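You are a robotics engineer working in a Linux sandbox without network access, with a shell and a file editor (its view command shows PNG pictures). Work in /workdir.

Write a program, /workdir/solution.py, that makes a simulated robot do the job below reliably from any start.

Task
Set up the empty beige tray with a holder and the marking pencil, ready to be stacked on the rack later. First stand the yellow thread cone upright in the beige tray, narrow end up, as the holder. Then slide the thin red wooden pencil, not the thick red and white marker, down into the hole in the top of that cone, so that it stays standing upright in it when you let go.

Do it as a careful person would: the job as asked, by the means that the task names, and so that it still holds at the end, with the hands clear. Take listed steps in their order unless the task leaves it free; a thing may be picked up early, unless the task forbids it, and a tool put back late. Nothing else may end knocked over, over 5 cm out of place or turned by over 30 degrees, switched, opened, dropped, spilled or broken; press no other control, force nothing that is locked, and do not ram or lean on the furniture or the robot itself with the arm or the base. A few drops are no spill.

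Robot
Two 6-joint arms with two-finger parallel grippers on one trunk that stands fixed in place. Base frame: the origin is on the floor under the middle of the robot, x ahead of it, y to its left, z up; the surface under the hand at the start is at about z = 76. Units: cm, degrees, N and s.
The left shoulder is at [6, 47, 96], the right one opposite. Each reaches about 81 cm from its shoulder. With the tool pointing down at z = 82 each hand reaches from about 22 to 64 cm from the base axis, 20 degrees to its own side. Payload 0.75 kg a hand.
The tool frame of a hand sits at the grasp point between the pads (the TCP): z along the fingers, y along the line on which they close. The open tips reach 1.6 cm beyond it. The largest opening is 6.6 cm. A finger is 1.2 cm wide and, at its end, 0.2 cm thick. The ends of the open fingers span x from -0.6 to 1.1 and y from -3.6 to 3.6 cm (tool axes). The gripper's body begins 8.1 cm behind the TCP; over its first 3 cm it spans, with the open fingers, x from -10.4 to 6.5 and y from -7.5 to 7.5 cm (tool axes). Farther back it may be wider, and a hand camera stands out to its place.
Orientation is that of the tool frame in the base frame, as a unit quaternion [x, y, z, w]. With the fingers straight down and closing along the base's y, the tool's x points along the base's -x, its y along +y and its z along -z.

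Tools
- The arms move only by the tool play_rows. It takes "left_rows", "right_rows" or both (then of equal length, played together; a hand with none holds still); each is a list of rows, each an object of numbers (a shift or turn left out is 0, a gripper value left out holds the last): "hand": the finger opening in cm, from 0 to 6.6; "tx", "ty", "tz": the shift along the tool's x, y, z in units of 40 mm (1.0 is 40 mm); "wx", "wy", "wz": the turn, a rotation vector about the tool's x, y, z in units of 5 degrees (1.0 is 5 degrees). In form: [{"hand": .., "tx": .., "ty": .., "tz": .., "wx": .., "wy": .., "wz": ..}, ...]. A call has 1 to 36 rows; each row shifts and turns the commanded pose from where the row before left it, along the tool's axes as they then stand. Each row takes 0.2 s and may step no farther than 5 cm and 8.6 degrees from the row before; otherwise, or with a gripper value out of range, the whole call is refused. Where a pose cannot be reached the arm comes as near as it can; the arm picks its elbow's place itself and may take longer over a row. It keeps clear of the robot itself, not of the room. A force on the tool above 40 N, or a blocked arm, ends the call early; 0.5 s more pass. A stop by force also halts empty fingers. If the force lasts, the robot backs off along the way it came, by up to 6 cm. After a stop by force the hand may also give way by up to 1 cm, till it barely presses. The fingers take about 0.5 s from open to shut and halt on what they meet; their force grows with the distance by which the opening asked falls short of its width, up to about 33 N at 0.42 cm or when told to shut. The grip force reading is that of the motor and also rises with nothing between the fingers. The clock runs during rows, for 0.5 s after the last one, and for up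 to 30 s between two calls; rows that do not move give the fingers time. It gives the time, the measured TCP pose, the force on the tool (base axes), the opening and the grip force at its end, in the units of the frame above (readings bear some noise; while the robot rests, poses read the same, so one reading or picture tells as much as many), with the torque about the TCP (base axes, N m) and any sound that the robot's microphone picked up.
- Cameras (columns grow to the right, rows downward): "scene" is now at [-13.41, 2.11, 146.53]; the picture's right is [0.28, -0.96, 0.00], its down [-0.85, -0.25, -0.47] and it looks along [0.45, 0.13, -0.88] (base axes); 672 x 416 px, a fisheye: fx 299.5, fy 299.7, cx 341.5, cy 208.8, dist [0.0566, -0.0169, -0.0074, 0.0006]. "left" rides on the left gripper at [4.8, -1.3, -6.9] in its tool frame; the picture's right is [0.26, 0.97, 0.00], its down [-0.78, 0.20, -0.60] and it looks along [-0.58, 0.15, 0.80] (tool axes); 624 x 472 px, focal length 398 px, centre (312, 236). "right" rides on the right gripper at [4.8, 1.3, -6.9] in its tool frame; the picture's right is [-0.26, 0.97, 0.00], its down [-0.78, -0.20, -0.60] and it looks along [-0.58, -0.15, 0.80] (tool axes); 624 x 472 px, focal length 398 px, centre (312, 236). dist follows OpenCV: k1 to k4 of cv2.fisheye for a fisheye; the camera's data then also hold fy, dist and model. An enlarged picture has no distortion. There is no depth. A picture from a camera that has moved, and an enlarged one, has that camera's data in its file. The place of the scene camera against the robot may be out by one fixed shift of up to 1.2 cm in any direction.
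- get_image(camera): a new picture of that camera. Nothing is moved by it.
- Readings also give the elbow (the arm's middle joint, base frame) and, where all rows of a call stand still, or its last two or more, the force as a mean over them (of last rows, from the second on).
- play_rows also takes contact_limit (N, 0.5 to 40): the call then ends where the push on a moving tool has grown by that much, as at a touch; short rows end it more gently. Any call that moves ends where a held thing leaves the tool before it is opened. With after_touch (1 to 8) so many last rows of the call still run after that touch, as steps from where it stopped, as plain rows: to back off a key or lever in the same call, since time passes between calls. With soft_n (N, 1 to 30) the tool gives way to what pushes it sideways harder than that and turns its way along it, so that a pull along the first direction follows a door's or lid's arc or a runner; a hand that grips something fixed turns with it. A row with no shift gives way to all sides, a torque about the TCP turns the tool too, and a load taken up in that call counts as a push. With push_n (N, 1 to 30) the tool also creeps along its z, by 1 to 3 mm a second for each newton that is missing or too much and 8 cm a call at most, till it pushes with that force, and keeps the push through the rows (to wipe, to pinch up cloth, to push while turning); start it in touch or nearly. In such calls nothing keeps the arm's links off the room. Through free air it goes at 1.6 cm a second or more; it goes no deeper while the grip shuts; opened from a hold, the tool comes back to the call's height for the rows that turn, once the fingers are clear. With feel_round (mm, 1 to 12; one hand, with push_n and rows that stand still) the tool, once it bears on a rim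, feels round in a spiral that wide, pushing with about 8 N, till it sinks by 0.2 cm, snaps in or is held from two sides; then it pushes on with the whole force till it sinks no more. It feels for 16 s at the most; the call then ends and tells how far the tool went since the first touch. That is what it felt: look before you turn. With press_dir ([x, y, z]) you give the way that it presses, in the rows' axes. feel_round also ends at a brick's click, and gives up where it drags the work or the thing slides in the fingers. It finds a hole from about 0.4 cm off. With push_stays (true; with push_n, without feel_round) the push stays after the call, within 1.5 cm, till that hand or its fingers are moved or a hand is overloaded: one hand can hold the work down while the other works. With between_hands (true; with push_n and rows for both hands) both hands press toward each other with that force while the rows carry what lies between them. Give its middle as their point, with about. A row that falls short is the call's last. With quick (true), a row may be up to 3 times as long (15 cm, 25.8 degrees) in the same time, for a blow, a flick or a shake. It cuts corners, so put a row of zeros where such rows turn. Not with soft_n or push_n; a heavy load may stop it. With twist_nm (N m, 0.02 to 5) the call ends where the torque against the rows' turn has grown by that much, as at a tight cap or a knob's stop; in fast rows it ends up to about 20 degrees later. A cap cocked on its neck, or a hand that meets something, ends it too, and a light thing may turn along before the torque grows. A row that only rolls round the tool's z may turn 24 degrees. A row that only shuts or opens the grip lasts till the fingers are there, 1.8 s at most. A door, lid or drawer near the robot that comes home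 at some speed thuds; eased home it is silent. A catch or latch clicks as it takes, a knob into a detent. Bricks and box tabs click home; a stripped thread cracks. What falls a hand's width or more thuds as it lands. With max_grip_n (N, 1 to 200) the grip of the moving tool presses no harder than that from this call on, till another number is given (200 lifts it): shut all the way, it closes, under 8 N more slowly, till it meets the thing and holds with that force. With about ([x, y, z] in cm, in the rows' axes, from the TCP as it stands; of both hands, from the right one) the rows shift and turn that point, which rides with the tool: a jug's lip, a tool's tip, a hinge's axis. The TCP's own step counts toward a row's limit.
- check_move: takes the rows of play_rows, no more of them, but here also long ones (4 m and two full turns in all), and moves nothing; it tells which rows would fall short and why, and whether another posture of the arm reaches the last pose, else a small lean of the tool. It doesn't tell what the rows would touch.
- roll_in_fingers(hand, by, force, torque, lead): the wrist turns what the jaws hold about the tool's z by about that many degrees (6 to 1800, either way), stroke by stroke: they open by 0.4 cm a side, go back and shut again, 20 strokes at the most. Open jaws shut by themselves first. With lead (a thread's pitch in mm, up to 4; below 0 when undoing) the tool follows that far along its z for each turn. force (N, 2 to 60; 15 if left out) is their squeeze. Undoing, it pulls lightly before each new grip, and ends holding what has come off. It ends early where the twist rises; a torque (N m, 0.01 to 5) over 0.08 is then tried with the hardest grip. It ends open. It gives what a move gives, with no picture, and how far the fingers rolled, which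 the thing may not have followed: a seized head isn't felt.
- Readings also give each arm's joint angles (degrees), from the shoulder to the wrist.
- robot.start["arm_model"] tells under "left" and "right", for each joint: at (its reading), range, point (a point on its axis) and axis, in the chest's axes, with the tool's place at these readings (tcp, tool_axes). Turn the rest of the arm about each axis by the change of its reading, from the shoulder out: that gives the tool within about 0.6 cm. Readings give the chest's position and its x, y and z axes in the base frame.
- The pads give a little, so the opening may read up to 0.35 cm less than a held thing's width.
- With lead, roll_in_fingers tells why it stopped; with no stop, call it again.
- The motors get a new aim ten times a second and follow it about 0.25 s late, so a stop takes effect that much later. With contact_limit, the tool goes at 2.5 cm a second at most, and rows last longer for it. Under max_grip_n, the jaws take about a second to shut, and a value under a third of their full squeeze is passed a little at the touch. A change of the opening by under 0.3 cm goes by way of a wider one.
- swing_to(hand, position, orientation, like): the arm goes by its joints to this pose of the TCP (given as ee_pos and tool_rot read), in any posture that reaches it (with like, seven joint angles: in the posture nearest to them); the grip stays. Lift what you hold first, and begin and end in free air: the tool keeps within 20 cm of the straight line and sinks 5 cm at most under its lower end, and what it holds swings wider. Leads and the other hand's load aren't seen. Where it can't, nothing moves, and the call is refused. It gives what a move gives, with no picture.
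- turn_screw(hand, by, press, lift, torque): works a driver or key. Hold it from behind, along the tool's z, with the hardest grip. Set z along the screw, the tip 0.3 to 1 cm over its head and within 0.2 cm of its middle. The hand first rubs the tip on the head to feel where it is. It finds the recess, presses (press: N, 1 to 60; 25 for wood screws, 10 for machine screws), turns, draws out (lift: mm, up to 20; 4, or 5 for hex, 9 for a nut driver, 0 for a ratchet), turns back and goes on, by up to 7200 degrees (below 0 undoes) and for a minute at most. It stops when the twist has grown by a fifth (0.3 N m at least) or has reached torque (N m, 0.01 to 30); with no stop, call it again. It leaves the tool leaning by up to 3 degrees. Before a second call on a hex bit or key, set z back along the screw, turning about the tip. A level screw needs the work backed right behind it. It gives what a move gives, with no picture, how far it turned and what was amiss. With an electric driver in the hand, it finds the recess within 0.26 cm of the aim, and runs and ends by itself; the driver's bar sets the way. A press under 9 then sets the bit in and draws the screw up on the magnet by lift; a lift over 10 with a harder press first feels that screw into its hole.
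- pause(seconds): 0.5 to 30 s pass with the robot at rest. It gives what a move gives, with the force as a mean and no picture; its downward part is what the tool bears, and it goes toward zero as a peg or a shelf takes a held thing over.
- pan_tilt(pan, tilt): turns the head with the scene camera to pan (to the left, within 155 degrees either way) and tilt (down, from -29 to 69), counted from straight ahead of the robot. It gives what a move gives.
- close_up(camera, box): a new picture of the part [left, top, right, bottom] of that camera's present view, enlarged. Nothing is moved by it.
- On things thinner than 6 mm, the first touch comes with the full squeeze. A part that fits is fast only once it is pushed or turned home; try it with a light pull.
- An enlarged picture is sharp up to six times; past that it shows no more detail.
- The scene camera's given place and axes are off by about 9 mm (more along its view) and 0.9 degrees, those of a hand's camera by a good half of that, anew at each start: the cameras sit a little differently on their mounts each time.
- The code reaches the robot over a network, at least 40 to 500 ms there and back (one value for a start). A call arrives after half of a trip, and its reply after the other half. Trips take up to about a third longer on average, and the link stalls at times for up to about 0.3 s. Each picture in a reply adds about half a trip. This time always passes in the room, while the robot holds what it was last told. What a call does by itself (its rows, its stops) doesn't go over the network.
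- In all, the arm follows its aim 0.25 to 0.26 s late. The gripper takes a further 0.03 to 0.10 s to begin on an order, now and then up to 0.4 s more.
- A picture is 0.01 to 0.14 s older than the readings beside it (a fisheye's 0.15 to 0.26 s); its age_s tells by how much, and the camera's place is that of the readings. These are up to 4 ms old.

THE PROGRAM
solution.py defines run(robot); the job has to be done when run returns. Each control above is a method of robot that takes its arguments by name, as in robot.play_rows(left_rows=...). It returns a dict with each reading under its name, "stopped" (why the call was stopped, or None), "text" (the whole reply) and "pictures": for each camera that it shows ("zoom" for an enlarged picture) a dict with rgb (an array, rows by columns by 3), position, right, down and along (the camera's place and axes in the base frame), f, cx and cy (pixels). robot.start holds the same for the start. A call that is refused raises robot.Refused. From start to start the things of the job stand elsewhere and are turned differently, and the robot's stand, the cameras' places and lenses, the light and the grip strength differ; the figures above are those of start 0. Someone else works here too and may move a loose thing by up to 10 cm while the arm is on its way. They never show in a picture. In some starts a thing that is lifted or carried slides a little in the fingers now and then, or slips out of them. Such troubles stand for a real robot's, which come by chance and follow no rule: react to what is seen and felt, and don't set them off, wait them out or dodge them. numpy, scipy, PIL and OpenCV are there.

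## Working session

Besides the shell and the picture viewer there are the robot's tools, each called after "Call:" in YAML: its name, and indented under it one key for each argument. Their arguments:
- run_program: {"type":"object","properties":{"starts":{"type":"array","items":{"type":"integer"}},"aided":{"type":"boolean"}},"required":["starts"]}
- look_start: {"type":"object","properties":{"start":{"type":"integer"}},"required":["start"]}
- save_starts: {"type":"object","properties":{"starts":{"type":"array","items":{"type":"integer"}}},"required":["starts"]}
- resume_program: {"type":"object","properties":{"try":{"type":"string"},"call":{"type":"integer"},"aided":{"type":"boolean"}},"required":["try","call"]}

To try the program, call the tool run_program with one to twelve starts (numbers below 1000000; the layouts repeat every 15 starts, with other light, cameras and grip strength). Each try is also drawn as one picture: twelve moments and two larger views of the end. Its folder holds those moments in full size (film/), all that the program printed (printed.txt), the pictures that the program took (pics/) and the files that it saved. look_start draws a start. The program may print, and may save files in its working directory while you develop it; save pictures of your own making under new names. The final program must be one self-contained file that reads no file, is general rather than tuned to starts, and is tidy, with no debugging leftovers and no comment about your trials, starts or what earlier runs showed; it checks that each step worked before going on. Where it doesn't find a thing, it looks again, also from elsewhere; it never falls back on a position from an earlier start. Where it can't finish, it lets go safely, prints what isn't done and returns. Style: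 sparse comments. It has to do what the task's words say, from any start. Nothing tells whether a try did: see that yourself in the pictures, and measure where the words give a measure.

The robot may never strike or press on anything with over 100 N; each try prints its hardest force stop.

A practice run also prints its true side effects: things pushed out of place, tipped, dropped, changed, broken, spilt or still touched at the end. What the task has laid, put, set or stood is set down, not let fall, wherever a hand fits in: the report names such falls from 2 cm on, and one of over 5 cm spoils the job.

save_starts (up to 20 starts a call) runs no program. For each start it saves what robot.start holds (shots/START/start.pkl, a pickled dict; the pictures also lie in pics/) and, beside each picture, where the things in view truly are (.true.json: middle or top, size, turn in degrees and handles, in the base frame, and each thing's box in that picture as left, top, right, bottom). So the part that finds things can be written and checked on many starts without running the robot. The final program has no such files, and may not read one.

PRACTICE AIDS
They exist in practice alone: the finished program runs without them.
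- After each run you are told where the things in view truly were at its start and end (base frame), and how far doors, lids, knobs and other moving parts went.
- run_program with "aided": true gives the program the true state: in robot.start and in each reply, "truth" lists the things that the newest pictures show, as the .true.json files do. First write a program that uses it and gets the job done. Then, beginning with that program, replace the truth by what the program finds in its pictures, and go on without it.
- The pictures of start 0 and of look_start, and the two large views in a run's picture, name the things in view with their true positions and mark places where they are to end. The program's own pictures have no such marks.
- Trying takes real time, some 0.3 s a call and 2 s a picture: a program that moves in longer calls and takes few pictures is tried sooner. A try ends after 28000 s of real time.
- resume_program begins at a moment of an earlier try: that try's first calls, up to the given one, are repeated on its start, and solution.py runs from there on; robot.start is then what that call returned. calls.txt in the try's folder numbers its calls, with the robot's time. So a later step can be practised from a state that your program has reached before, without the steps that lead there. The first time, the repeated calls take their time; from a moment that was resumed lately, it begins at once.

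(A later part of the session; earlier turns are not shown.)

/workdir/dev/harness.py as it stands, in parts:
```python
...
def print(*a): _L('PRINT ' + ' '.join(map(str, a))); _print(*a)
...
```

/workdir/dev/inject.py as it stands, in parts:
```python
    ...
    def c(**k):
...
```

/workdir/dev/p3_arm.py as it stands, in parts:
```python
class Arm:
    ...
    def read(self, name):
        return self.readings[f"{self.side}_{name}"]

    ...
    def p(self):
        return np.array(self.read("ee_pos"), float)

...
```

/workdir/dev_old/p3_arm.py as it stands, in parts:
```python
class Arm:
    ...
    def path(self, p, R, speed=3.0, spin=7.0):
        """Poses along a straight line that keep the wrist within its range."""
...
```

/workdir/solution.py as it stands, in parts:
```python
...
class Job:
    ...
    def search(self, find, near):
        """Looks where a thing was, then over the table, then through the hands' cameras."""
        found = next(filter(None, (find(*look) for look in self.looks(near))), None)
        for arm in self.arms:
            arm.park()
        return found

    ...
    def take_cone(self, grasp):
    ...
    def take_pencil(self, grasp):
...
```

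Call:
run_program:
  starts: [5,11,12,13,14,8,1,3,4,10]
  aided: true

```text
start 5: the program ran to its end; ended at 431 s after 300 calls; force stops 0; side effects: none; picture: runs/025_start5/film.png
truly, at the start (base frame, cm): thread cone middle [26.5, -15.8, 81.8], turned 59.0 degrees; button tray middle [31.1, 4.0, 77.0], turned 76.0 degrees; pencil middle [23.0, -33.9, 76.4], turned 82.0 degrees; thread cone middle [53.0, 24.0, 88.2], turned 90.0 degrees; full bobbin middle [65.3, 40.0, 76.8], turned 90.0 degrees; empty bobbin middle [65.3, 36.8, 76.8], turned 90.0 degrees; bobbin tray middle [67.0, 40.0, 76.8], turned 94.0 degrees; empty bobbin middle [68.7, 43.2, 76.8], turned 90.0 degrees; full bobbin middle [68.7, 40.0, 76.8], turned 90.0 degrees; full bobbin middle [68.7, 36.8, 76.8], turned 90.0 degrees
truly, at the end (base frame, cm): thread cone middle [30.6, 4.1, 82.2], turned 63.0 degrees; button tray middle [31.1, 4.0, 77.0], turned 76.0 degrees; pencil middle [30.6, 3.9, 85.0], turned 146.0 degrees; marker pen middle [32.5, -52.8, 76.9], turned 90.0 degrees; lamp gooseneck middle [62.8, -45.7, 92.3], turned to 0.2 degrees (shut 0.0, open -30.0); pattern weight middle [51.0, -60.0, 78.2], turned 90.0 degrees; thread cone middle [53.0, 24.0, 88.2], turned 90.0 degrees; lamp button middle [56.1, -44.5, 79.7], slid to -0.0 (shut 0.0, open 0.2); gooseneck lamp middle [54.5, -44.5, 77.7], turned 90.0 degrees
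truly, parts that move: lamp gooseneck turns from 0 (shut) to -30 (open) degrees: 0.2 at the start, 0.2 to 0.2 on the way, 0.2 at the end; lamp button slides from 0 (shut) to 2 (open) mm: -0 at the start, -0 to -0 on the way, -0 at the end
Setback: the right arm was stopped: the held thing left the tool
Setback: the pencil has left the fingers
Setback: the pencil cannot be put in as it is held
Done: the cone stands in the tray and the pencil stands in the cone.

start 11: the program ran to its end; ended at 155 s after 121 calls; force stops 0; side effects: none; picture: runs/025_start11/film.png
truly, at the start (base frame, cm): thread cone middle [44.0, -9.4, 81.8], turned 74.0 degrees; button tray middle [34.4, 6.8, 77.0], turned -177.0 degrees; pencil middle [32.9, -34.3, 76.4], turned -167.0 degrees; pocket facing middle [56.5, -2.0, 76.0]; test swatch middle [56.0, 13.0, 76.0]; thread cone middle [58.0, 29.0, 88.2], turned 90.0 degrees; table drawer middle [42.7, -4.0, 66.2], slid to 0.0 (shut 0.0, open 22.0)
truly, at the end (base frame, cm): thread cone middle [33.3, 6.8, 82.2], turned 93.0 degrees; button tray middle [34.4, 6.8, 77.0], turned -177.0 degrees; pencil middle [33.3, 7.0, 85.0], turned 174.0 degrees; marker pen middle [37.5, -46.7, 76.9], turned 90.0 degrees; thread cone middle [58.0, 29.0, 88.2], turned 90.0 degrees; pattern weight middle [56.0, -55.0, 78.2], turned 90.0 degrees
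truly, parts that move: table drawer slides from 0 (shut) to 220 (open) mm: 0 at the start, 0 to 0 on the way, 0 at the end; lamp button slides from 0 (shut) to 2 (open) mm: -0 at the start, -0 to -0 on the way, -0 at the end; lamp gooseneck turns from 0 (shut) to -30 (open) degrees: 0.2 at the start, 0.2 to 0.2 on the way, 0.2 at the end; presser foot lifter turns from 0 (shut) to 70 (open) degrees: -0 at the start, -0 to -0 on the way, -0 at the end
Setback: the pencil is not where the hand expected it
Setback: the right arm was stopped: the held thing left the tool
Done: the cone stands in the tray and the pencil stands in the cone.

start 12: the program ran to its end; ended at 202 s after 133 calls; force stops 0; side effects: none; picture: runs/025_start12/film.png
truly, at the start (base frame, cm): thread cone middle [48.2, -38.3, 81.8], turned -4.0 degrees; button tray middle [34.3, -7.7, 77.0], turned 160.0 degrees; pencil middle [33.1, -33.6, 76.4], turned -63.0 degrees; thread cone middle [58.0, 29.0, 88.2], turned 90.0 degrees; marker pen middle [37.5, -65.1, 76.9], turned 90.0 degrees; lamp gooseneck middle [67.8, -40.7, 92.3], turned to 0.2 degrees (shut 0.0, open -30.0); pattern weight middle [56.0, -55.0, 78.2], turned 90.0 degrees; lamp button middle [61.1, -39.5, 79.7], slid to -0.0 (shut 0.0, open 0.2); gooseneck lamp middle [59.5, -39.5, 77.7], turned 90.0 degrees; flat screwdriver middle [63.8, 35.0, 77.2], turned 92.0 degrees; full bobbin middle [70.3, 45.0, 76.8], turned 90.0 degrees; empty bobbin middle [70.3, 41.8, 76.8], turned 90.0 degrees; pattern weight middle [58.0, -67.0, 78.2], turned 90.0 degrees
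truly, at the end (base frame, cm): thread cone middle [34.8, -6.2, 82.2], turned 29.0 degrees; button tray middle [34.3, -7.7, 77.0], turned 160.0 degrees; pencil middle [34.8, -6.0, 85.0], turned -90.0 degrees; marker pen middle [37.5, -65.1, 76.9], turned 90.0 degrees; thread cone middle [58.0, 29.0, 88.2], turned 90.0 degrees
truly, parts that move: lamp gooseneck turns from 0 (shut) to -30 (open) degrees: 0.2 at the start, 0.2 to 0.2 on the way, 0.2 at the end; lamp button slides from 0 (shut) to 2 (open) mm: -0 at the start, -0 to -0 on the way, -0 at the end; presser foot lifter turns from 0 (shut) to 70 (open) degrees: -0 at the start, -0 to -0 on the way, -0 at the end; table drawer slides from 0 (shut) to 220 (open) mm: 0 at the start, 0 to 0 on the way, 0 at the end; needle bar slides from 0 (shut) to 31 (open) mm: 0 at the start, 0 to 0 on the way, 0 at the end; presser foot slides from -1 (shut) to 11 (open) mm: 0.1 at the start, 0.1 to 0.1 on the way, 0.1 at the end; lamp head turns from 0 (shut) to 40 (open) degrees: 0 at the start, 0 to 0 on the way, 0 at the end
Setback: the cone is not where the hand expected it
Setback: the right arm was stopped: the held thing left the tool
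Done: the cone stands in the tray and the pencil stands in the cone.

start 13: the program ran to its end; ended at 281 s after 207 calls; force stops 0; side effects: none; picture: runs/025_start13/film.png
truly, at the start (base frame, cm): thread cone middle [34.5, -22.0, 81.8], turned 33.0 degrees; button tray middle [38.8, -0.8, 77.0], turned -2.0 degrees; pencil middle [39.6, -43.5, 76.4], turned 93.0 degrees; thread cone middle [58.0, 29.0, 88.2], turned 90.0 degrees; lamp gooseneck middle [67.8, -40.7, 92.3], turned to 0.2 degrees (shut 0.0, open -30.0); pattern weight middle [56.0, -55.0, 78.2], turned 90.0 degrees; marker pen middle [37.5, -69.2, 76.9], turned 90.0 degrees; lamp button middle [61.1, -39.5, 79.7], slid to -0.0 (shut 0.0, open 0.2); gooseneck lamp middle [59.5, -39.5, 77.7], turned 90.0 degrees; flat screwdriver middle [63.8, 35.0, 77.2], turned 92.0 degrees; pattern weight middle [58.0, -67.0, 78.2], turned 90.0 degrees
truly, at the end (base frame, cm): thread cone middle [38.5, -0.5, 82.2], turned 42.0 degrees; button tray middle [38.8, -0.7, 77.0], turned -2.0 degrees; pencil middle [38.7, -0.5, 85.0], turned -115.0 degrees; marker pen middle [37.5, -69.2, 76.9], turned 90.0 degrees; thread cone middle [58.0, 29.0, 88.2], turned 90.0 degrees; pattern weight middle [56.0, -55.0, 78.2], turned 90.0 degrees
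truly, parts that move: lamp gooseneck turns from 0 (shut) to -30 (open) degrees: 0.2 at the start, 0.2 to 0.2 on the way, 0.2 at the end; lamp button slides from 0 (shut) to 2 (open) mm: -0 at the start, -0 to -0 on the way, -0 at the end; table drawer slides from 0 (shut) to 220 (open) mm: 0 at the start, 0 to 0 on the way, 0 at the end; presser foot lifter turns from 0 (shut) to 70 (open) degrees: -0 at the start, -0 to -0 on the way, -0 at the end
Setback: the cone has been moved
Setback: the right arm was stopped: the held thing left the tool
Done: the cone stands in the tray and the pencil stands in the cone.

start 14: the program ran to its end; ended at 437 s after 300 calls; force stops 0; side effects: none; picture: runs/025_start14/film.png
truly, at the start (base frame, cm): thread cone middle [41.7, -8.1, 81.8], turned -70.0 degrees; button tray middle [36.1, 14.5, 77.0], turned -168.0 degrees; pencil middle [45.3, -21.1, 76.4], turned -61.0 degrees; pocket piece middle [56.5, -8.0, 76.0]; lamp gooseneck middle [67.8, -30.7, 92.3], turned to 0.2 degrees (shut 0.0, open -30.0); lamp button middle [61.1, -29.5, 79.7], slid to -0.0 (shut 0.0, open 0.2); pocket facing middle [56.5, 8.0, 76.0]; gooseneck lamp middle [59.5, -29.5, 77.7], turned 90.0 degrees; table drawer middle [42.7, 6.0, 66.2], slid to 0.0 (shut 0.0, open 22.0); marker pen middle [37.5, -46.8, 76.9], turned 90.0 degrees; test swatch middle [56.0, 23.0, 76.0]
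truly, at the end (base frame, cm): thread cone middle [35.7, 13.7, 82.2], turned -64.0 degrees; button tray middle [36.1, 14.5, 77.0], turned -168.0 degrees; pencil middle [35.8, 13.7, 85.0], turned -178.0 degrees; marker pen middle [37.5, -46.8, 76.9], turned 90.0 degrees; thread cone middle [58.0, 39.0, 88.2], turned 90.0 degrees
truly, parts that move: lamp gooseneck turns from 0 (shut) to -30 (open) degrees: 0.2 at the start, 0.2 to 0.2 on the way, 0.2 at the end; lamp button slides from 0 (shut) to 2 (open) mm: -0 at the start, -0 to -0 on the way, -0 at the end; table drawer slides from 0 (shut) to 220 (open) mm: 0 at the start, 0 to 0 on the way, 0 at the end; presser foot lifter turns from 0 (shut) to 70 (open) degrees: -0 at the start, -0 to -0 on the way, -0 at the end; presser foot slides from -1 (shut) to 11 (open) mm: 0.1 at the start, 0.1 to 0.1 on the way, 0.1 at the end; needle bar slides from 0 (shut) to 31 (open) mm: 0 at the start, 0 to 0 on the way, 0 at the end
Setback: the right arm was stopped: stopped in row 9 (right hand): the held thing left the tool; the commanded pose is now the measured one
Setback: the right arm was stopped: the held thing left the tool
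Setback: the right arm was stopped: stopped in row 7 (right hand): the held thing left the tool; the commanded pose is now the measured one
Setback: the right arm was stopped: stopped in row 2 (right hand): the held thing left the tool; the commanded pose is now the measured one
Done: the cone stands in the tray and the pencil stands in the cone.

start 8: the program ran to its end; ended at 412 s after 275 calls; force stops 0; side effects: none; picture: runs/025_start8/film.png
truly, at the start (base frame, cm): thread cone middle [33.1, -17.1, 81.8], turned 158.0 degrees; button tray middle [33.7, 7.1, 77.0], turned 83.0 degrees; pencil middle [39.7, -36.6, 76.4], turned -27.0 degrees; pocket facing middle [51.5, 3.0, 76.0]; pocket piece middle [51.5, -13.0, 76.0]; test swatch middle [51.0, 18.0, 76.0]; lamp gooseneck middle [62.8, -35.7, 92.3], turned to 0.2 degrees (shut 0.0, open -30.0); marker pen middle [32.5, -51.1, 76.9], turned 90.0 degrees
truly, at the end (base frame, cm): thread cone middle [33.5, 8.1, 82.2], turned 173.0 degrees; button tray middle [33.7, 7.2, 77.0], turned 83.0 degrees; pencil middle [33.4, 8.2, 85.0], turned -98.0 degrees; marker pen middle [32.5, -51.1, 76.9], turned 90.0 degrees; thread cone middle [53.0, 34.0, 88.2], turned 90.0 degrees; pattern weight middle [51.0, -50.0, 78.2], turned 90.0 degrees; lamp gooseneck middle [62.8, -35.7, 92.3], turned to 0.2 degrees (shut 0.0, open -30.0); pattern weight middle [53.0, -62.0, 78.2], turned 90.0 degrees
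truly, parts that move: lamp gooseneck turns from 0 (shut) to -30 (open) degrees: 0.2 at the start, 0.2 to 0.2 on the way, 0.2 at the end; lamp button slides from 0 (shut) to 2 (open) mm: -0 at the start, -0 to -0 on the way, -0 at the end; presser foot lifter turns from 0 (shut) to 70 (open) degrees: -0 at the start, -0 to -0 on the way, -0 at the end
Setback: the cone has been moved
Setback: the cone has slid in the fingers
Setback: the right arm was stopped: stopped in row 26 (right hand): the held thing left the tool; the commanded pose is now the measured one
Setback: the right arm was stopped: the held thing left the tool
Setback: the right arm was stopped: stopped in row 9 (right hand): the held thing left the tool; the commanded pose is now the measured one
Done: the cone stands in the tray and the pencil stands in the cone.

start 1: the program ran to its end; ended at 141 s after 103 calls; force stops 0; side effects: none; picture: runs/025_start1/film.png
truly, at the start (base frame, cm): thread cone middle [30.9, -13.5, 81.8], turned 169.0 degrees; button tray middle [30.2, 4.0, 77.0], turned 7.0 degrees; pencil middle [33.5, -24.2, 76.4], turned -167.0 degrees; lamp gooseneck middle [62.8, -40.7, 92.3], turned to 0.2 degrees (shut 0.0, open -30.0); thread cone middle [53.0, 29.0, 88.2], turned 90.0 degrees; lamp button middle [56.1, -39.5, 79.7], slid to -0.0 (shut 0.0, open 0.2); marker pen middle [32.5, -48.8, 76.9], turned 90.0 degrees; gooseneck lamp middle [54.5, -39.5, 77.7], turned 90.0 degrees; pattern weight middle [51.0, -55.0, 78.2], turned 90.0 degrees; flat screwdriver middle [58.8, 35.0, 77.2], turned 92.0 degrees; pocket piece middle [51.5, -18.0, 76.0]; full bobbin middle [65.3, 45.0, 76.8], turned 90.0 degrees; empty bobbin middle [65.3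, 41.8, 76.8], turned 90.0 degrees; presser foot lifter middle [75.7, -38.5, 87.8], turned to -0.0 degrees (shut 0.0, open 70.0); bobbin tray middle [67.0, 45.0, 76.8], turned 94.0 degrees; empty bobbin middle [68.7, 48.2, 76.8], turned 90.0 degrees
truly, at the end (base frame, cm): thread cone middle [29.7, 4.8, 82.2], turned 179.0 degrees; button tray middle [30.2, 4.0, 77.0], turned 7.0 degrees; pencil middle [29.7, 4.6, 85.0], turned 47.0 degrees; marker pen middle [32.5, -48.8, 76.9], turned 90.0 degrees; thread cone middle [53.0, 29.0, 88.2], turned 90.0 degrees; lamp gooseneck middle [62.8, -40.7, 92.3], turned to 0.2 degrees (shut 0.0, open -30.0); pattern weight middle [51.0, -55.0, 78.2], turned 90.0 degrees; lamp button middle [56.1, -39.5, 79.7], slid to -0.0 (shut 0.0, open 0.2); gooseneck lamp middle [54.5, -39.5, 77.7], turned 90.0 degrees
truly, parts that move: lamp gooseneck turns from 0 (shut) to -30 (open) degrees: 0.2 at the start, 0.2 to 0.2 on the way, 0.2 at the end; lamp button slides from 0 (shut) to 2 (open) mm: -0 at the start, -0 to -0 on the way, -0 at the end; presser foot lifter turns from 0 (shut) to 70 (open) degrees: -0 at the start, -0 to -0 on the way, -0 at the end
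Setback: the right arm was stopped: the held thing left the tool
Done: the cone stands in the tray and the pencil stands in the cone.

start 3: the program ran to its end; ended at 175 s after 124 calls; force stops 0; side effects: none; picture: runs/025_start3/film.png
truly, at the start (base frame, cm): thread cone middle [42.1, -3.7, 81.8], turned 64.0 degrees; button tray middle [46.4, 15.5, 77.0], turned -141.0 degrees; pencil middle [52.0, -20.4, 76.4], turned -155.0 degrees
truly, at the end (base frame, cm): thread cone middle [46.3, 15.8, 82.2], turned 77.0 degrees; button tray middle [46.5, 15.7, 77.0], turned -141.0 degrees; pencil middle [46.1, 16.0, 85.0], turned -51.0 degrees; marker pen middle [44.5, -42.0, 76.9], turned 90.0 degrees
truly, parts that move: table drawer slides from 0 (shut) to 220 (open) mm: 0 at the start, 0 to 0 on the way, 0 at the end; lamp button slides from 0 (shut) to 2 (open) mm: -0 at the start, -0 to -0 on the way, -0 at the end; lamp gooseneck turns from 0 (shut) to -30 (open) degrees: 0.2 at the start, 0.2 to 0.2 on the way, 0.2 at the end; presser foot lifter turns from 0 (shut) to 70 (open) degrees: -0 at the start, -0 to -0 on the way, -0 at the end; presser foot slides from -1 (shut) to 11 (open) mm: 0.1 at the start, 0.1 to 0.1 on the way, 0.1 at the end
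Setback: the cone is not where the hand expected it
Setback: the right arm was stopped: the held thing left the tool
Done: the cone stands in the tray and the pencil stands in the cone.

start 4: the program ran to its end; ended at 285 s after 199 calls; force stops 0; side effects: none; picture: runs/025_start4/film.png
truly, at the start (base frame, cm): thread cone middle [40.0, -21.8, 81.8], turned -114.0 degrees; button tray middle [34.3, -2.8, 77.0], turned 140.0 degrees; pencil middle [43.2, -33.6, 76.4], turned 151.0 degrees; lamp gooseneck middle [67.8, -45.7, 92.3], turned to 0.2 degrees (shut 0.0, open -30.0); thread cone middle [58.0, 24.0, 88.2], turned 90.0 degrees; lamp button middle [61.1, -44.5, 79.7], slid to -0.0 (shut 0.0, open 0.2); gooseneck lamp middle [59.5, -44.5, 77.7], turned 90.0 degrees; pocket piece middle [56.5, -23.0, 76.0]; marker pen middle [37.5, -61.3, 76.9], turned 90.0 degrees
truly, at the end (base frame, cm): thread cone middle [33.5, -2.4, 82.2], turned -91.0 degrees; button tray middle [34.3, -2.8, 77.0], turned 140.0 degrees; pencil middle [33.6, -2.7, 85.0], turned -179.0 degrees; marker pen middle [37.5, -61.3, 76.9], turned 90.0 degrees; lamp gooseneck middle [67.8, -45.7, 92.3], turned to 0.2 degrees (shut 0.0, open -30.0)
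truly, parts that move: lamp gooseneck turns from 0 (shut) to -30 (open) degrees: 0.2 at the start, 0.2 to 0.2 on the way, 0.2 at the end; lamp button slides from 0 (shut) to 2 (open) mm: -0 at the start, -0 to -0 on the way, -0 at the end; table drawer slides from 0 (shut) to 220 (open) mm: 0 at the start, 0 to 0 on the way, 0 at the end; presser foot lifter turns from 0 (shut) to 70 (open) degrees: -0 at the start, -0 to -0 on the way, -0 at the end; presser foot slides from -1 (shut) to 11 (open) mm: 0.1 at the start, 0.1 to 0.1 on the way, 0.1 at the end; needle bar slides from 0 (shut) to 31 (open) mm: 0 at the start, 0 to 0 on the way, 0 at the end; lamp head turns from 0 (shut) to 40 (open) degrees: 0 at the start, 0 to 0 on the way, 0 at the end
Setback: the right arm was stopped: the held thing left the tool
Done: the cone stands in the tray and the pencil stands in the cone.

start 10: the program ran to its end; ended at 262 s after 178 calls; force stops 0; side effects: none; picture: runs/025_start10/film.png
truly, at the start (base frame, cm): thread cone middle [48.7, -30.4, 81.8], turned 105.0 degrees; button tray middle [38.5, -4.2, 77.0], turned -27.0 degrees; pencil middle [39.5, -41.9, 76.4], turned 38.0 degrees; thread cone middle [58.0, 29.0, 88.2], turned 90.0 degrees; lamp gooseneck middle [67.8, -40.7, 92.3], turned to 0.2 degrees (shut 0.0, open -30.0); full bobbin middle [70.3, 45.0, 76.8], turned 90.0 degrees; empty bobbin middle [70.3, 41.8, 76.8], turned 90.0 degrees; bobbin tray middle [72.0, 45.0, 76.8], turned 94.0 degrees; lamp button middle [61.1, -39.5, 79.7], slid to -0.0 (shut 0.0, open 0.2); empty bobbin middle [73.7, 48.2, 76.8], turned 90.0 degrees; full bobbin middle [73.7, 45.0, 76.8], turned 90.0 degrees; full bobbin middle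 [73.7, 41.8, 76.8], turned 90.0 degrees; gooseneck lamp middle [59.5, -39.5, 77.7], turned 90.0 degrees; pattern weight middle [56.0, -55.0, 78.2], turned 90.0 degrees
truly, at the end (base frame, cm): thread cone middle [38.7, -4.4, 82.2], turned 137.0 degrees; button tray middle [38.5, -4.1, 77.0], turned -27.0 degrees; pencil middle [38.9, -4.5, 85.0], turned -172.0 degrees; marker pen middle [37.5, -66.8, 76.9], turned 90.0 degrees; thread cone middle [58.0, 29.0, 88.2], turned 90.0 degrees
truly, parts that move: lamp gooseneck turns from 0 (shut) to -30 (open) degrees: 0.2 at the start, 0.2 to 0.2 on the way, 0.2 at the end; lamp button slides from 0 (shut) to 2 (open) mm: -0 at the start, -0 to -0 on the way, -0 at the end; table drawer slides from 0 (shut) to 220 (open) mm: 0 at the start, 0 to 0 on the way, 0 at the end; presser foot lifter turns from 0 (shut) to 70 (open) degrees: -0 at the start, -0 to -0 on the way, -0 at the end
Setback: the cone has been moved
Setback: the pencil cannot be put in as it is held
Done: the cone stands in the tray and the pencil stands in the cone.
```

```bash
cd /workdir && for r in 025_start14 025_start8 025_start5; do echo == $r; grep -B7 -E "PRINT Setback: (the right arm was stopped: stopped|the pencil has left|the pencil cannot)" runs/$r/log.txt | grep -vE "PRINT" | sed 's/  */ /g' | cut -c1-120; grep -E "take_pencil\(" runs/$r/log.txt | sed 's/  */ /g'; done
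```

```text
== 025_start14
 88 121.7 T pencil ([41.6, -16.7, 79.3], -62.0, 0)
 88 121.7 > r n3 p[37.93, -10.1, 80.91] F[-1.1, -0.4, -8.1] w0.68 q[49, 38, 0, 83, 0, 59, -68] 
 88 121.7 take_pencil -> right
 88 121.7 clear_spot(right)
 88 121.7 clear_spot -> [ 38. -10. 76.]
 89 124.6 T pencil ([40.8, -15.6, 76.4], -62.0, 0)
 89 124.6 > r n9 p[37.93, -10.04, 92.63] F[3.3, 3.1, 4.7] w0.03 q[49, 28, 0, 75, 0, 76, -68] stopped in row 9 (right han
--
166 242.4 T pencil ([38.0, -10.5, 78.9], -90.0, 5)
166 242.4 > r n4 p[37.52, -3.57, 81.03] F[1.1, -1.2, -9.0] w0.68 q[54, 47, 0, 64, 0, 69, -36] 
166 242.4 take_pencil -> right
166 242.4 clear_spot(right)
166 242.4 clear_spot -> [35.5 -5.5 76. ]
167 244.6 T pencil ([38.0, -10.0, 76.4], -90.0, 0)
167 244.6 > r n9 p[37.62, -3.46, 88.32] F[1.2, 3.6, 5.4] w0.03 q[54, 42, 0, 60, 0, 78, -36] stopped in row 7 (right hand
--
203 295.5 take_pencil -> right
203 295.5 clear_spot(right)
203 295.5 clear_spot -> [35.5 -5.5 76. ]
204 298.1 T pencil ([37.9, -0.8, 77.4], -89.0, 21)
204 298.1 > r n9 p[37.54, -2.92, 92.97] F[0.9, 0.7, -7.4] w0.0 q[54, 41, 0, 52, 0, 87, -35] 
205 299.2 T pencil ([38.6, -3.2, 76.4], -94.0, 0)
205 299.2 > r n3 p[37.47, -2.91, 93.59] F[-14.3, -18.9, -4.6] w0.0 q[54, 40, 0, 52, 0, 87, -35] stopped in row 2 (right 
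 73 101.2 take_pencil(Grasp(right,h14.2,side[ 0. 0. -1.],p90,f0,roll-76))
109 155.6 take_pencil(Grasp(right,h14.2,side[ 0. 0. -1.],p90,f0,roll-66))
151 223.6 take_pencil(Grasp(right,h14.2,side[ 0. 0. -1.],p90,f0,roll-36))
187 274.6 take_pencil(Grasp(right,h14.2,side[ 0. 0. -1.],p90,f0,roll-35))
231 337.2 take_pencil(Grasp(right,h13.2,side[ 0. 0. -1.],p75,f0,roll-27))
== 025_start8
117 171.1 clear_spot -> [ 34.5 -26.5 76. ]
118 173.7 T pencil ([38.7, -36.8, 91.5], -26.0, 4)
118 173.7 > r n9 p[33.96, -34.39, 92.82] F[-0.5, -1.0, -10.3] w0.63 q[24, -3, 0, 120, 0, 65, -135] 
119 175.6 T pencil ([39.8, -28.2, 92.9], -15.0, 3)
119 175.6 > r n6 p[34.67, -26.69, 94.11] F[-11.4, -9.8, -3.3] w0.63 q[36, 3, 0, 110, 0, 68, -135] 
120 181.4 T pencil ([36.9, -20.3, 76.4], -119.0, 54)
120 181.4 > r n27 p[34.62, -26.47, 94.17] F[-4.3, -4.7, -1.6] w0.01 q[36, 3, 0, 109, 0, 68, -10] stopped in row 26 (righ
--
198 295.2 T pencil ([38.5, -15.1, 78.0], -96.0, 80)
198 295.2 > r n4 p[39.08, -9.3, 80.89] F[8.4, 9.6, -6.5] w0.66 q[49, 40, 0, 79, 0, 61, -41] 
198 295.2 take_pencil -> right
198 295.2 clear_spot(right)
198 295.2 clear_spot -> [ 37. -15. 76.]
199 297.7 T pencil ([38.7, -14.6, 76.4], -96.0, 54)
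199 297.7 > r n9 p[39.16, -9.27, 90.9] F[3.0, 3.6, 6.3] w0.01 q[49, 32, 0, 73, 0, 74, -41] stopped in row 9 (right hand)
107 156.9 take_pencil(Grasp(right,h14.2,side[ 0. 0. -1.],p90,f0,roll-136))
139 206.8 take_pencil(Grasp(right,h14.2,side[ 0. 0. -1.],p90,f0,roll-22))
186 278.7 take_pencil(Grasp(right,h14.2,side[ 0. 0. -1.],p90,f0,roll-41))
221 328.8 take_pencil(Grasp(right,h14.2,side[ 0. 0. -1.],p90,f0,roll-40))
== 025_start5
175 245.1 > r n1 p[31.45, -12.58, 77.59] F[-3.7, -2.5, 2.2] w2.63 q[54, 32, 0, 101, 0, 47, -36] 
176 246.6 T pencil ([32.1, -18.4, 76.4], -87.0, 4)
176 246.6 > r n3 0.0 p[31.46, -12.61, 77.59] F[-0.1, 1.1, 4.0] w0.61 q[54, 32, 0, 101, 0, 47, -36] 
177 248.3 T pencil ([31.5, -19.1, 77.4], -88.0, 4)
177 248.3 > r n5 p[30.97, -13.28, 78.96] F[-1.4, -1.7, -9.9] w0.6 q[54, 31, 0, 101, 0, 51, -36] 
178 249.6 T pencil ([31.7, -18.3, 76.5], -86.0, 17)
178 249.6 > r n3 p[31.37, -12.63, 80.63] F[1.7, 3.8, -7.8] w0.0 q[54, 29, 0, 100, 0, 52, -36] 
--
216 304.6 > r n21 p[31.16, -19.15, 101.7] F[10.2, 9.9, 0.6] w0.54 q[48, -23, 0, 141, -14, 2, 15] SHORT 
216 304.6 check_swivel()
217 304.6 insert_pencil()
218 304.6 ? right hand would fall short: row 1, 2, 3, 4, 5, 6, 7, 8 (row 1: the arm can't take that pose from this postu
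219 304.6 ? right hand would fall short: row 1, 2, 3, 4, 5, 6, 7, 8 (row 1: the arm can't take that pose from this postu
220 304.6 ? right hand would fall short: row 1, 2, 3, 4 (row 1: the arm can't take that pose from this posture; short by
221 304.6 ? right hand would fall short: row 1, 2 (row 1: the arm can't take that pose from this posture; short by 0.9 c
 83 100.5 take_pencil(Grasp(right,h8.6,side[ 0. 0. -1.],p90,f0,roll145))
123 169.4 take_pencil(Grasp(right,h14.2,side[ 0. 0. -1.],p90,f0,roll-40))
165 232.6 take_pencil(Grasp(right,h14.2,side[ 0. 0. -1.],p90,f0,roll-36))
199 277.9 take_pencil(Grasp(right,h14.2,side[ 0. 0. -1.],p90,f0,roll-36))
251 355.2 take_pencil(Grasp(right,h14.2,side[ 0. 0. -1.],p90,f0,roll-36))
```

```bash
cd /workdir && cat > /tmp/t2.py <<'E'
import re,glob,os
import numpy as np
rows=[]
for r in sorted(glob.glob('/workdir/runs/02[345]_*')+glob.glob('/workdir/runs/01[679]_*')):
    L=open(r+'/log.txt').read().splitlines()
    idx=[i for i,l in enumerate(L) if 'take_pencil(' in l]
    for i in idx:
        seq=[];T=None;out='ok';g=re.search(r'h([\d.]+).*p(\d+),f',L[i]).groups()
        for l in L[i+1:]:
            m=re.search(r'> [rl] n(\d+) (\S*) .*p\[(.*?)\] F\[(.*?)\] w([\d.]+)',l)
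            if 'T pencil' in l: T=eval(l.split('T pencil')[1])
            if m: seq.append((l,float(m.group(3).split(',')[2]),float(m.group(5)),T,float(m.group(4).split(',')[2])))
            if 'INJECT now' in l: out='inj';break
            if 'PRINT' in l: out=l.split('PRINT')[1][10:60];break
            if 'check_swivel' in l or 'lay_pencil' in l: break
        k=[j for j,s in enumerate(seq) if ' 0.0 ' in s[0][:30]]
        if not k: continue
        k=k[0]; c=seq[k]
        lift=[s for s in seq[k+1:k+4] if s[1]<83]
        s=lift[-1] if lift else c
        print(os.path.basename(r),g,'press %.2f relief %+.2f F%.1f w%.2f'%(seq[k-2][1],c[1]-seq[k-2][1],c[4],c[2]),'lost %.2f'%(s[1]-c[1]-(s[3][0][2]-76.4)) if s[3] else '', 'w',[x[2] for x in seq[k+1:k+5]], '' if out=='ok' else out[:25])
E
python3 /tmp/t2.py | cut -c1-150 | awk '{print}' | tail -75
```

```text
017_start109 ('14.2', '90') press 77.63 relief +0.02 F2.4 w0.57 lost 0.00 w [0.57, 0.57, 0.57, 0.57] 
017_start109 ('14.2', '90') press 77.64 relief +0.00 F1.3 w0.58 lost 0.03 w [0.58, 0.58, 0.58, 0.58] 
017_start109 ('14.2', '90') press 77.64 relief +0.00 F1.6 w0.57 lost -0.05 w [0.57, 0.57, 0.57, 0.57] 
017_start111 ('13.2', '75') press 77.63 relief -0.01 F1.3 w0.59 lost -0.08 w [0.52, 0.52, 0.52, 0.52] 
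017_start112 ('14.2', '90') press 77.75 relief +0.01 F2.8 w0.60 lost -0.03 w [0.6, 0.6, 0.6, 0.6] 
017_start113 ('14.2', '90') press 77.65 relief -0.01 F1.2 w0.58 lost -0.06 w [0.58, 0.58, 0.58, 0.58] 
019_start102 ('14.2', '90') press 77.59 relief -0.01 F-0.3 w0.59 lost 0.00 w [0.59, 0.59, 0.59, 0.59] 
019_start113 ('14.2', '90') press 77.62 relief +0.03 F-0.2 w0.61 lost 0.09 w [0.61, 0.61, 0.54, 0.54] 
019_start114 ('14.2', '90') press 77.59 relief +0.00 F1.0 w0.57 lost 0.02 w [0.57, 0.57, 0.57, 0.59] 
019_start115 ('14.2', '90') press 77.63 relief +0.03 F-1.2 w0.56 lost -0.06 w [0.56, 0.56, 0.56, 0.56] 
019_start116 ('14.2', '90') press 77.66 relief -0.01 F0.3 w0.54 lost -0.15 w [0.54, 0.54, 0.54, 0.54] 
019_start117 ('14.2', '90') press 77.60 relief +0.02 F0.9 w0.59 lost 0.00 w [0.59, 0.59, 0.59, 0.59] 
019_start118 ('14.2', '90') press 77.63 relief +0.00 F-0.4 w0.53 lost -0.06 w [0.53, 0.53, 0.53, 0.53] 
019_start119 ('14.2', '90') press 77.88 relief +0.01 F4.2 w0.61 lost 0.02 w [0.61, 0.61, 0.0, 0.0] the right arm was stopped
019_start119 ('14.2', '90') press 77.95 relief +0.00 F3.2 w0.65 lost 0.00 w [0.65, 0.65, 0.0] the right arm was stopped
019_start119 ('14.2', '90') press 77.95 relief +0.00 F4.0 w0.64 lost 0.04 w [0.64, 0.64, 0.66, 0.66] 
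019_start120 ('14.2', '90') press 77.61 relief -0.02 F4.3 w0.62 lost -0.07 w [0.62, 0.61, 0.61, 0.61] 
023_start104 ('14.2', '90') press 77.87 relief -0.01 F3.8 w0.61 lost 0.06 w [0.6, 0.6, 0.6, 0.6] 
023_start108 ('14.2', '75') press 77.82 relief -0.02 F2.3 w0.55 lost 0.02 w [0.55, 0.55, 0.55, 0.55] 
023_start109 ('14.2', '75') press 77.87 relief -0.01 F2.2 w0.56 lost 1.28 w [0.59, 0.55, 0.55, 0.55] 
023_start119 ('14.2', '90') press 77.89 relief -0.01 F3.3 w0.66 lost -0.08 w [0.66, 0.66, 0.66, 0.66] 
023_start121 ('14.2', '90') press 77.65 relief +0.01 F2.5 w0.54 lost -0.25 w [0.54, 0.54, 0.54, 0.54] 
023_start122 ('14.2', '90') press 77.74 relief +0.02 F2.8 w0.53 lost 0.03 w [0.53, 0.53, 0.53, 0.53] 
023_start123 ('14.2', '75') press 77.81 relief +0.00 F3.3 w0.61 lost 0.19 w [0.61, 0.53, 0.53, 0.53] 
023_start124 ('14.2', '75') press 77.85 relief -0.01 F1.3 w0.63 lost -0.09 w [0.63, 0.63, 0.63, 0.63] 
023_start125 ('8.6', '90') press 77.63 relief +0.03 F-0.3 w0.63 lost -0.01 w [0.63, 0.63, 0.63] 
023_start125 ('14.2', '90') press 77.57 relief +0.04 F1.4 w0.57 lost -0.04 w [0.57, 0.57, 0.57, 0.57] 
023_start126 ('14.2', '75') press 77.62 relief +0.00 F-0.5 w0.57 lost -0.20 w [0.57, 0.57, 0.57, 0.57] 
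023_start127 ('14.2', '90') press 77.72 relief -0.01 F2.8 w0.65 lost 0.00 w [0.65, 0.65, 0.65, 0.65] 
023_start134 ('14.2', '90') press 77.89 relief +0.01 F1.9 w0.64 lost -0.04 w [0.64, 0.64, 0.64, 0.64] 
024_start0 ('14.2', '90') press 77.61 relief +0.00 F1.9 w0.54 lost -0.04 w [0.54, 0.54, 0.54, 0.54] 
024_start1 ('14.2', '90') press 77.64 relief +0.01 F1.7 w0.52 lost -0.11 w [0.52, 0.52, 0.52, 0.52] 
024_start1 ('14.2', '90') press 77.65 relief -0.01 F-0.2 w0.55 lost -0.02 w [0.55, 0.01] the right arm was stopped
024_start1 ('14.2', '75') press 77.97 relief +0.05 F-0.1 w0.68 lost -0.03 w [0.68, 0.68, 0.68, 0.68] 
024_start10 ('14.2', '90') press 77.64 relief -0.01 F0.2 w0.59 lost 0.06 w [0.59, 0.59, 0.59, 0.59] 
024_start10 ('14.2', '90') press 77.72 relief -0.03 F1.1 w0.58 lost -0.06 w [0.58, 0.58, 0.58, 0.58] 
024_start2 ('14.2', '90') press 77.77 relief +0.07 F2.5 w0.58 lost -0.05 w [0.58, 0.58, 0.58, 0.58] inj
024_start2 ('14.2', '90') press 77.76 relief +0.00 F2.3 w0.62 lost 0.03 w [0.62, 0.62, 0.62, 0.62] 
024_start3 ('13.2', '90') press 77.65 relief -0.01 F6.3 w0.61 lost 0.04 w [0.61, 0.61, 0.61, 0.61] 
024_start3 ('14.2', '90') press 77.62 relief +0.03 F-0.2 w0.60 lost 0.16 w [0.6, 0.6, 0.6, 0.6] 
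024_start4 ('14.2', '75') press 77.88 relief -0.08 F1.8 w0.57 lost 0.03 w [0.57, 0.57, 0.57, 0.57] inj
024_start4 ('3.0', '90') press 77.64 relief -0.04 F0.0 w0.59 lost -0.04 w [0.55, 0.55, 0.55, 0.55] 
024_start4 ('14.2', '90') press 77.61 relief -0.01 F2.2 w0.53 lost -0.16 w [0.53, 0.53, 0.53, 0.53] 
024_start6 ('14.2', '75') press 77.63 relief +0.01 F0.0 w0.59 lost -0.18 w [0.59, 0.59, 0.59, 0.59] 
024_start6 ('13.2', '90') press 77.69 relief +0.02 F-1.3 w0.55 lost 0.02 w [0.55, 0.55, 0.55, 0.55] 
024_start7 ('14.2', '75') press 77.84 relief -0.01 F3.4 w0.63 lost -0.03 w [0.63, 0.63, 0.63, 0.63] inj
024_start7 ('14.2', '90') press 77.77 relief +0.05 F1.5 w0.67 lost -0.05 w [0.67, 0.67, 0.65, 0.65] 
024_start8 ('14.2', '90') press 77.63 relief +0.01 F2.2 w0.61 lost 0.12 w [0.61, 0.52, 0.52, 0.52] 
024_start8 ('3.0', '90') press 77.62 relief +0.03 F0.6 w0.53 lost 0.02 w [0.53, 0.53, 0.53] 
024_start9 ('14.2', '90') press 77.60 relief +0.01 F0.9 w0.68 lost 0.07 w [0.68, 0.68, 0.68] inj
024_start9 ('14.2', '90') press 77.60 relief +0.00 F0.5 w0.67 lost -0.08 w [0.67, 0.67, 0.67, 0.67] 
025_start1 ('14.2', '90') press 77.64 relief +0.02 F-0.5 w0.62 lost -0.20 w [0.62, 0.62, 0.62, 0.62] 
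025_start10 ('14.2', '90') press 77.60 relief +0.05 F-0.4 w0.62 lost 0.10 w [0.62, 0.62, 0.62, 0.62] 
025_start10 ('14.2', '90') press 77.60 relief +0.02 F0.6 w0.54 lost -0.22 w [0.54, 0.54, 0.54, 0.54] 
025_start11 ('14.2', '90') press 77.65 relief +0.01 F1.0 w0.60 lost -0.20 w [0.6, 0.59, 0.59, 0.59] 
025_start12 ('14.2', '90') press 77.59 relief +0.00 F0.9 w0.62 lost -0.03 w [0.62, 0.62, 0.62, 0.62] 
025_start13 ('14.2', '90') press 77.60 relief +0.03 F-0.3 w0.58 lost -0.10 w [0.58, 0.58, 0.58, 0.58] 
025_start13 ('13.2', '90') press 77.63 relief +0.00 F2.6 w0.56 lost -0.10 w [0.56, 0.56, 0.56, 0.56] 
025_start14 ('14.2', '90') press 77.92 relief +0.00 F2.1 w0.69 lost 0.09 w [0.68, 0.68, 0.03] the right arm was stopped
025_start14 ('14.2', '90') press 77.92 relief +0.00 F2.1 w0.66  w [] inj
025_start14 ('14.2', '90') press 77.98 relief -0.01 F4.3 w0.69 lost 0.56 w [0.74, 0.68, 0.03] the right arm was stopped
025_start14 ('14.2', '90') press 78.02 relief +0.00 F2.7 w0.71 lost -0.01 w [0.71, 0.71, 0.0, 0.0] the right arm was stopped
025_start14 ('13.2', '75') press 78.51 relief +0.00 F2.8 w0.66 lost 0.02 w [0.66, 0.66, 0.66, 0.66] 
025_start3 ('14.2', '90') press 77.65 relief +0.02 F3.0 w0.60 lost -0.08 w [0.6, 0.6, 0.6, 0.6] 
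025_start4 ('14.2', '75') press 77.86 relief -0.01 F1.9 w0.53 lost -0.15 w [0.53, 0.53, 0.53, 0.53] 
025_start4 ('14.2', '90') press 77.60 relief -0.02 F-0.1 w0.60 lost -1.40 w [0.6, 0.6, 0.6, 0.59] 
025_start5 ('8.6', '90') press 77.60 relief +0.04 F-0.5 w0.55 lost 0.00 w [0.55, 0.54, 0.53] 
025_start5 ('14.2', '90') press 77.59 relief -0.01 F0.7 w0.53 lost 0.00 w [] inj
025_start5 ('14.2', '90') press 77.58 relief +0.01 F4.0 w0.61 lost 2.94 w [0.6, 0.0] the pencil has left the f
025_start5 ('14.2', '90') press 77.58 relief +0.03 F1.7 w0.55 lost -0.06 w [0.55, 0.55, 0.54, 0.54] 
025_start5 ('14.2', '90') press 77.59 relief +0.01 F1.2 w0.60 lost -0.01 w [0.6, 0.6, 0.54, 0.54] 
025_start8 ('14.2', '90') press 77.62 relief +0.01 F0.1 w0.63 lost 0.10 w [0.63, 0.63, 0.63, 0.01] the right arm was stopped
025_start8 ('14.2', '90') press 77.66 relief +0.01 F3.1 w0.60 lost 0.00 w [] inj
025_start8 ('14.2', '90') press 77.70 relief +0.00 F1.8 w0.53 lost 1.59 w [0.53, 0.66, 0.01] the right arm was stopped
025_start8 ('14.2', '90') press 77.67 relief +0.00 F3.5 w0.58 lost 0.00 w [0.58, 0.58, 0.58, 0.58] 
```

```bash
cd /workdir && for r in runs/0*_start*; do s=${r##*start}; n=$(cat $r/log.txt 2>/dev/null | grep -c "take_cone("); p=$(cat $r/log.txt 2>/dev/null | grep -c "take_pencil("); a=$(grep -ciE "cone has slid|cone has left" $r/printed.txt); b=$(grep -ciE "stopped in row.*left the tool|pencil has left" $r/printed.txt); c=$(cat $r/log.txt 2>/dev/null | grep -c "cone_slid -> True"); echo "$s $(basename $r | cut -c1-3) slid$a/$c left$b"; done | sort -n | awk '{k[$1]=k[$1]" | "$2" "$3" "$4; if ($3!="slid0/0" || $4!="left0") f[$1]=1} END{for (s in f) print s, k[s]}' | sort -n | sed 's/ slid0\/0 left0//g'
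```

```text
1  | 006 slid0/0 left1 | 009 | 010 | 024 slid0/1 left1 | 025
4  | 006 | 010 slid1/0 left0 | 024 | 025
5  | 006 | 007 | 009 | 010 slid1/0 left1 | 011 slid1/1 left0 | 012 slid0/0 left2 | 013 | 014 | 015 | 016 slid1/1 left0 | 025 slid0/0 left1
6  | 011 slid1/1 left0 | 024
8  | 006 | 011 slid1/0 left1 | 012 | 024 | 025 slid1/1 left2
12  | 006 | 009 slid2/0 left0 | 010 slid1/0 left0 | 025
14  | 006 slid0/0 left1 | 009 | 025 slid0/0 left3
103  | 017 slid2/0 left3
109  | 017 slid0/0 left2 | 019 | 020 | 021 | 022 | 023
113  | 017 slid2/1 left0 | 019
119  | 019 slid1/0 left2 | 023
123  | 023 slid1/1 left1
```

```bash
cd /workdir && ./lg 025_start5 211 226 all | cut -c1-250; n=$(grep "cannot be put" runs/025_start10/log.txt | awk '{print $1}'); ./lg 025_start10 $((n-10)) $((n+1)) all | cut -c1-250
```

```text
211 293.3 T pencil ([30.9, -19.2, 77.9], -87.0, 18)
211 293.3 > r n5 p[30.23, -13.2, 78.87] F[-2.3, -0.9, -9.6] w0.55 q[54, 30, 0, 102, 0, 51, -36] 
212 294.6 T pencil ([31.5, -18.5, 79.4], -87.0, 19)
212 294.6 > r n3 p[30.81, -12.52, 80.55] F[-2.1, -1.6, -9.8] w0.55 q[54, 28, 0, 101, 0, 51, -36] 
212 294.6 take_pencil -> right
212 294.6 clear_spot(right)
212 294.6 clear_spot -> [31.5 -18.5 76.]
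213 297.1 T pencil ([31.7, -18.4, 91.8], -88.0, 20)
213 297.1 > r n9 p[30.89, -12.38, 92.93] F[-1.1, -0.5, -8.5] w0.54 q[54, 17, 0, 92, 0, 71, -36] 
214 298.9 T pencil ([31.7, -24.3, 92.5], -94.0, 20)
214 298.9 > r n5 p[31.56, -18.3, 93.76] F[12.6, 14.2, -0.2] w0.54 q[48, 9, 0, 103, 0, 68, -36] 
215 301.0 T pencil ([28.7, -23.3, 92.3], -129.0, 22)
215 301.0 > r n7 p[31.56, -18.42, 93.66] F[10.8, 13.2, -0.3] w0.54 q[48, 9, 0, 103, 0, 68, 0] 
216 304.6 T pencil ([30.2, -20.1, 95.5], -126.0, 64)
216 304.6 > r n21 p[31.16, -19.15, 101.7] F[10.2, 9.9, 0.6] w0.54 q[48, -23, 0, 141, -14, 2, 15] SHORT 
216 304.6 check_swivel()
217 304.6 insert_pencil()
218 304.6 ? right hand would fall short: row 1, 2, 3, 4, 5, 6, 7, 8 (row 1: the arm can't take that pose from this posture; short by 0.8 cm and 1.0 degrees; another postu
219 304.6 ? right hand would fall short: row 1, 2, 3, 4, 5, 6, 7, 8 (row 1: the arm can't take that pose from this posture; short by 0.8 cm and 1.0 degrees; another postu
220 304.6 ? right hand would fall short: row 1, 2, 3, 4 (row 1: the arm can't take that pose from this posture; short by 0.9 cm and 2.0 degrees; another posture of the ar
221 304.6 ? right hand would fall short: row 1, 2 (row 1: the arm can't take that pose from this posture; short by 0.9 cm and 2.0 degrees; another posture of the arm reac
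221 304.6 PRINT Setback: the pencil cannot be put in as it is held
221 304.6 let_go()
222 307.2 > r n3 p[31.11, -19.15, 101.68] F[9.5, 8.0, 0.1] w0.54 q[48, -23, 0, 141, -15, 2, 15] 
222 307.2 lay_pencil()
222 307.2 draw_pencil_out()
222 307.2 clear_spot(right)
222 307.2 clear_spot -> [31.5 -19. 76.]
223 308.2 > r n1 p[31.13, -19.14, 101.73] F[-0.7, -0.7, -2.1] w0.54 q[48, -23, 0, 141, -16, 2, 16] 
224 311.9 T pencil ([31.8, -25.3, 100.9], -89.0, 21)
224 311.9 > r n15 p[31.16, -19.25, 102.21] F[-10.3, -11.3, -7.0] w0.54 q[48, 3, 0, 94, 0, 82, -42] 
225 317.6 T pencil ([32.1, -19.4, 80.2], -87.0, 20)
225 317.6 > r n25 p[31.44, -13.44, 81.43] F[-8.1, -12.8, 3.7] w0.54 q[53, 27, 0, 102, 0, 52, -38] 
226 319.1 T pencil ([32.3, -19.0, 77.3], -87.0, 20)
226 319.1 > r n4 p[31.71, -13.08, 78.57] F[-3.9, -4.0, 4.6] w0.54 q[53, 31, 0, 102, 0, 47, -38] 
 87 115.1 > r n3 0.0 p[34.85, -45.64, 77.65] F[6.1, -0.4, -0.4] w0.62 q[3, 15, 0, 134, 0, 32, 152] 
 88 116.8 T pencil ([39.0, -42.1, 78.8], 37.0, 4)
 88 116.8 > r n5 p[34.31, -45.61, 80.15] F[-3.4, -1.0, -9.1] w0.62 q[3, 11, 0, 134, 0, 38, 152] 
 88 116.8 take_pencil -> right
 88 116.8 clear_spot(right)
 88 116.8 clear_spot -> [41. -50. 76.]
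 89 119.6 T pencil ([39.0, -42.3, 91.5], 37.0, 3)
 89 119.6 > r n9 p[34.28, -45.65, 92.84] F[-1.0, -0.1, -9.6] w0.62 q[3, -7, 0, 124, 0, 65, 152] 
 90 121.5 T pencil ([46.2, -47.1, 92.7], 29.0, 3)
 90 121.5 > r n6 p[41.07, -49.77, 93.94] F[-13.2, 1.2, -3.9] w0.62 q[-5, 3, 0, 110, 0, 68, 151] 
 91 128.2 T pencil ([35.4, -50.1, 92.6], -180.0, 7)
 91 128.2 > r n30 p[41.18, -49.87, 93.91] F[1.6, -0.3, 1.6] w0.62 q[-5, 4, 0, 109, 0, 68, 0] 
 92 131.7 T pencil ([38.5, -50.1, 96.0], -172.0, 62)
 92 131.7 > r n21 p[40.46, -49.85, 101.28] F[12.7, -1.1, 1.7] w0.62 q[-5, -29, 0, 147, 12, 2, -12] SHORT 
 92 131.7 check_swivel()
 93 131.7 insert_pencil()
 94 131.7 ? right hand would fall short: row 1 (row 1: the arm can't take that pose from this posture; short by 0.5 cm and 1.0 degrees; another posture of the arm reaches
 95 131.7 ? right hand would fall short: row 1 (row 1: the arm can't take that pose from this posture; short by 1.2 cm and 2.0 degrees; another posture of the arm reaches
 96 131.7 ? right hand would fall short: row 1 (row 1: the arm can't take that pose from this posture; short by 0.5 cm and 1.0 degrees; another posture of the arm reaches
 97 131.7 ? right hand would fall short: row 1 (row 1: the arm can't take that pose from this posture; short by 0.5 cm and 1.0 degrees; another posture of the arm reaches
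 97 131.7 PRINT Setback: the pencil cannot be put in as it is held
 97 131.7 let_go()
 98 134.3 > r n3 p[40.37, -49.87, 101.21] F[10.7, -0.6, 0.7] w0.62 q[-5, -29, 0, 147, 13, 2, -14] 
 98 134.3 lay_pencil()
 98 134.3 draw_pencil_out()
 98 134.3 clear_spot(right)
 98 134.3 clear_spot -> [41. -50. 76.]
```

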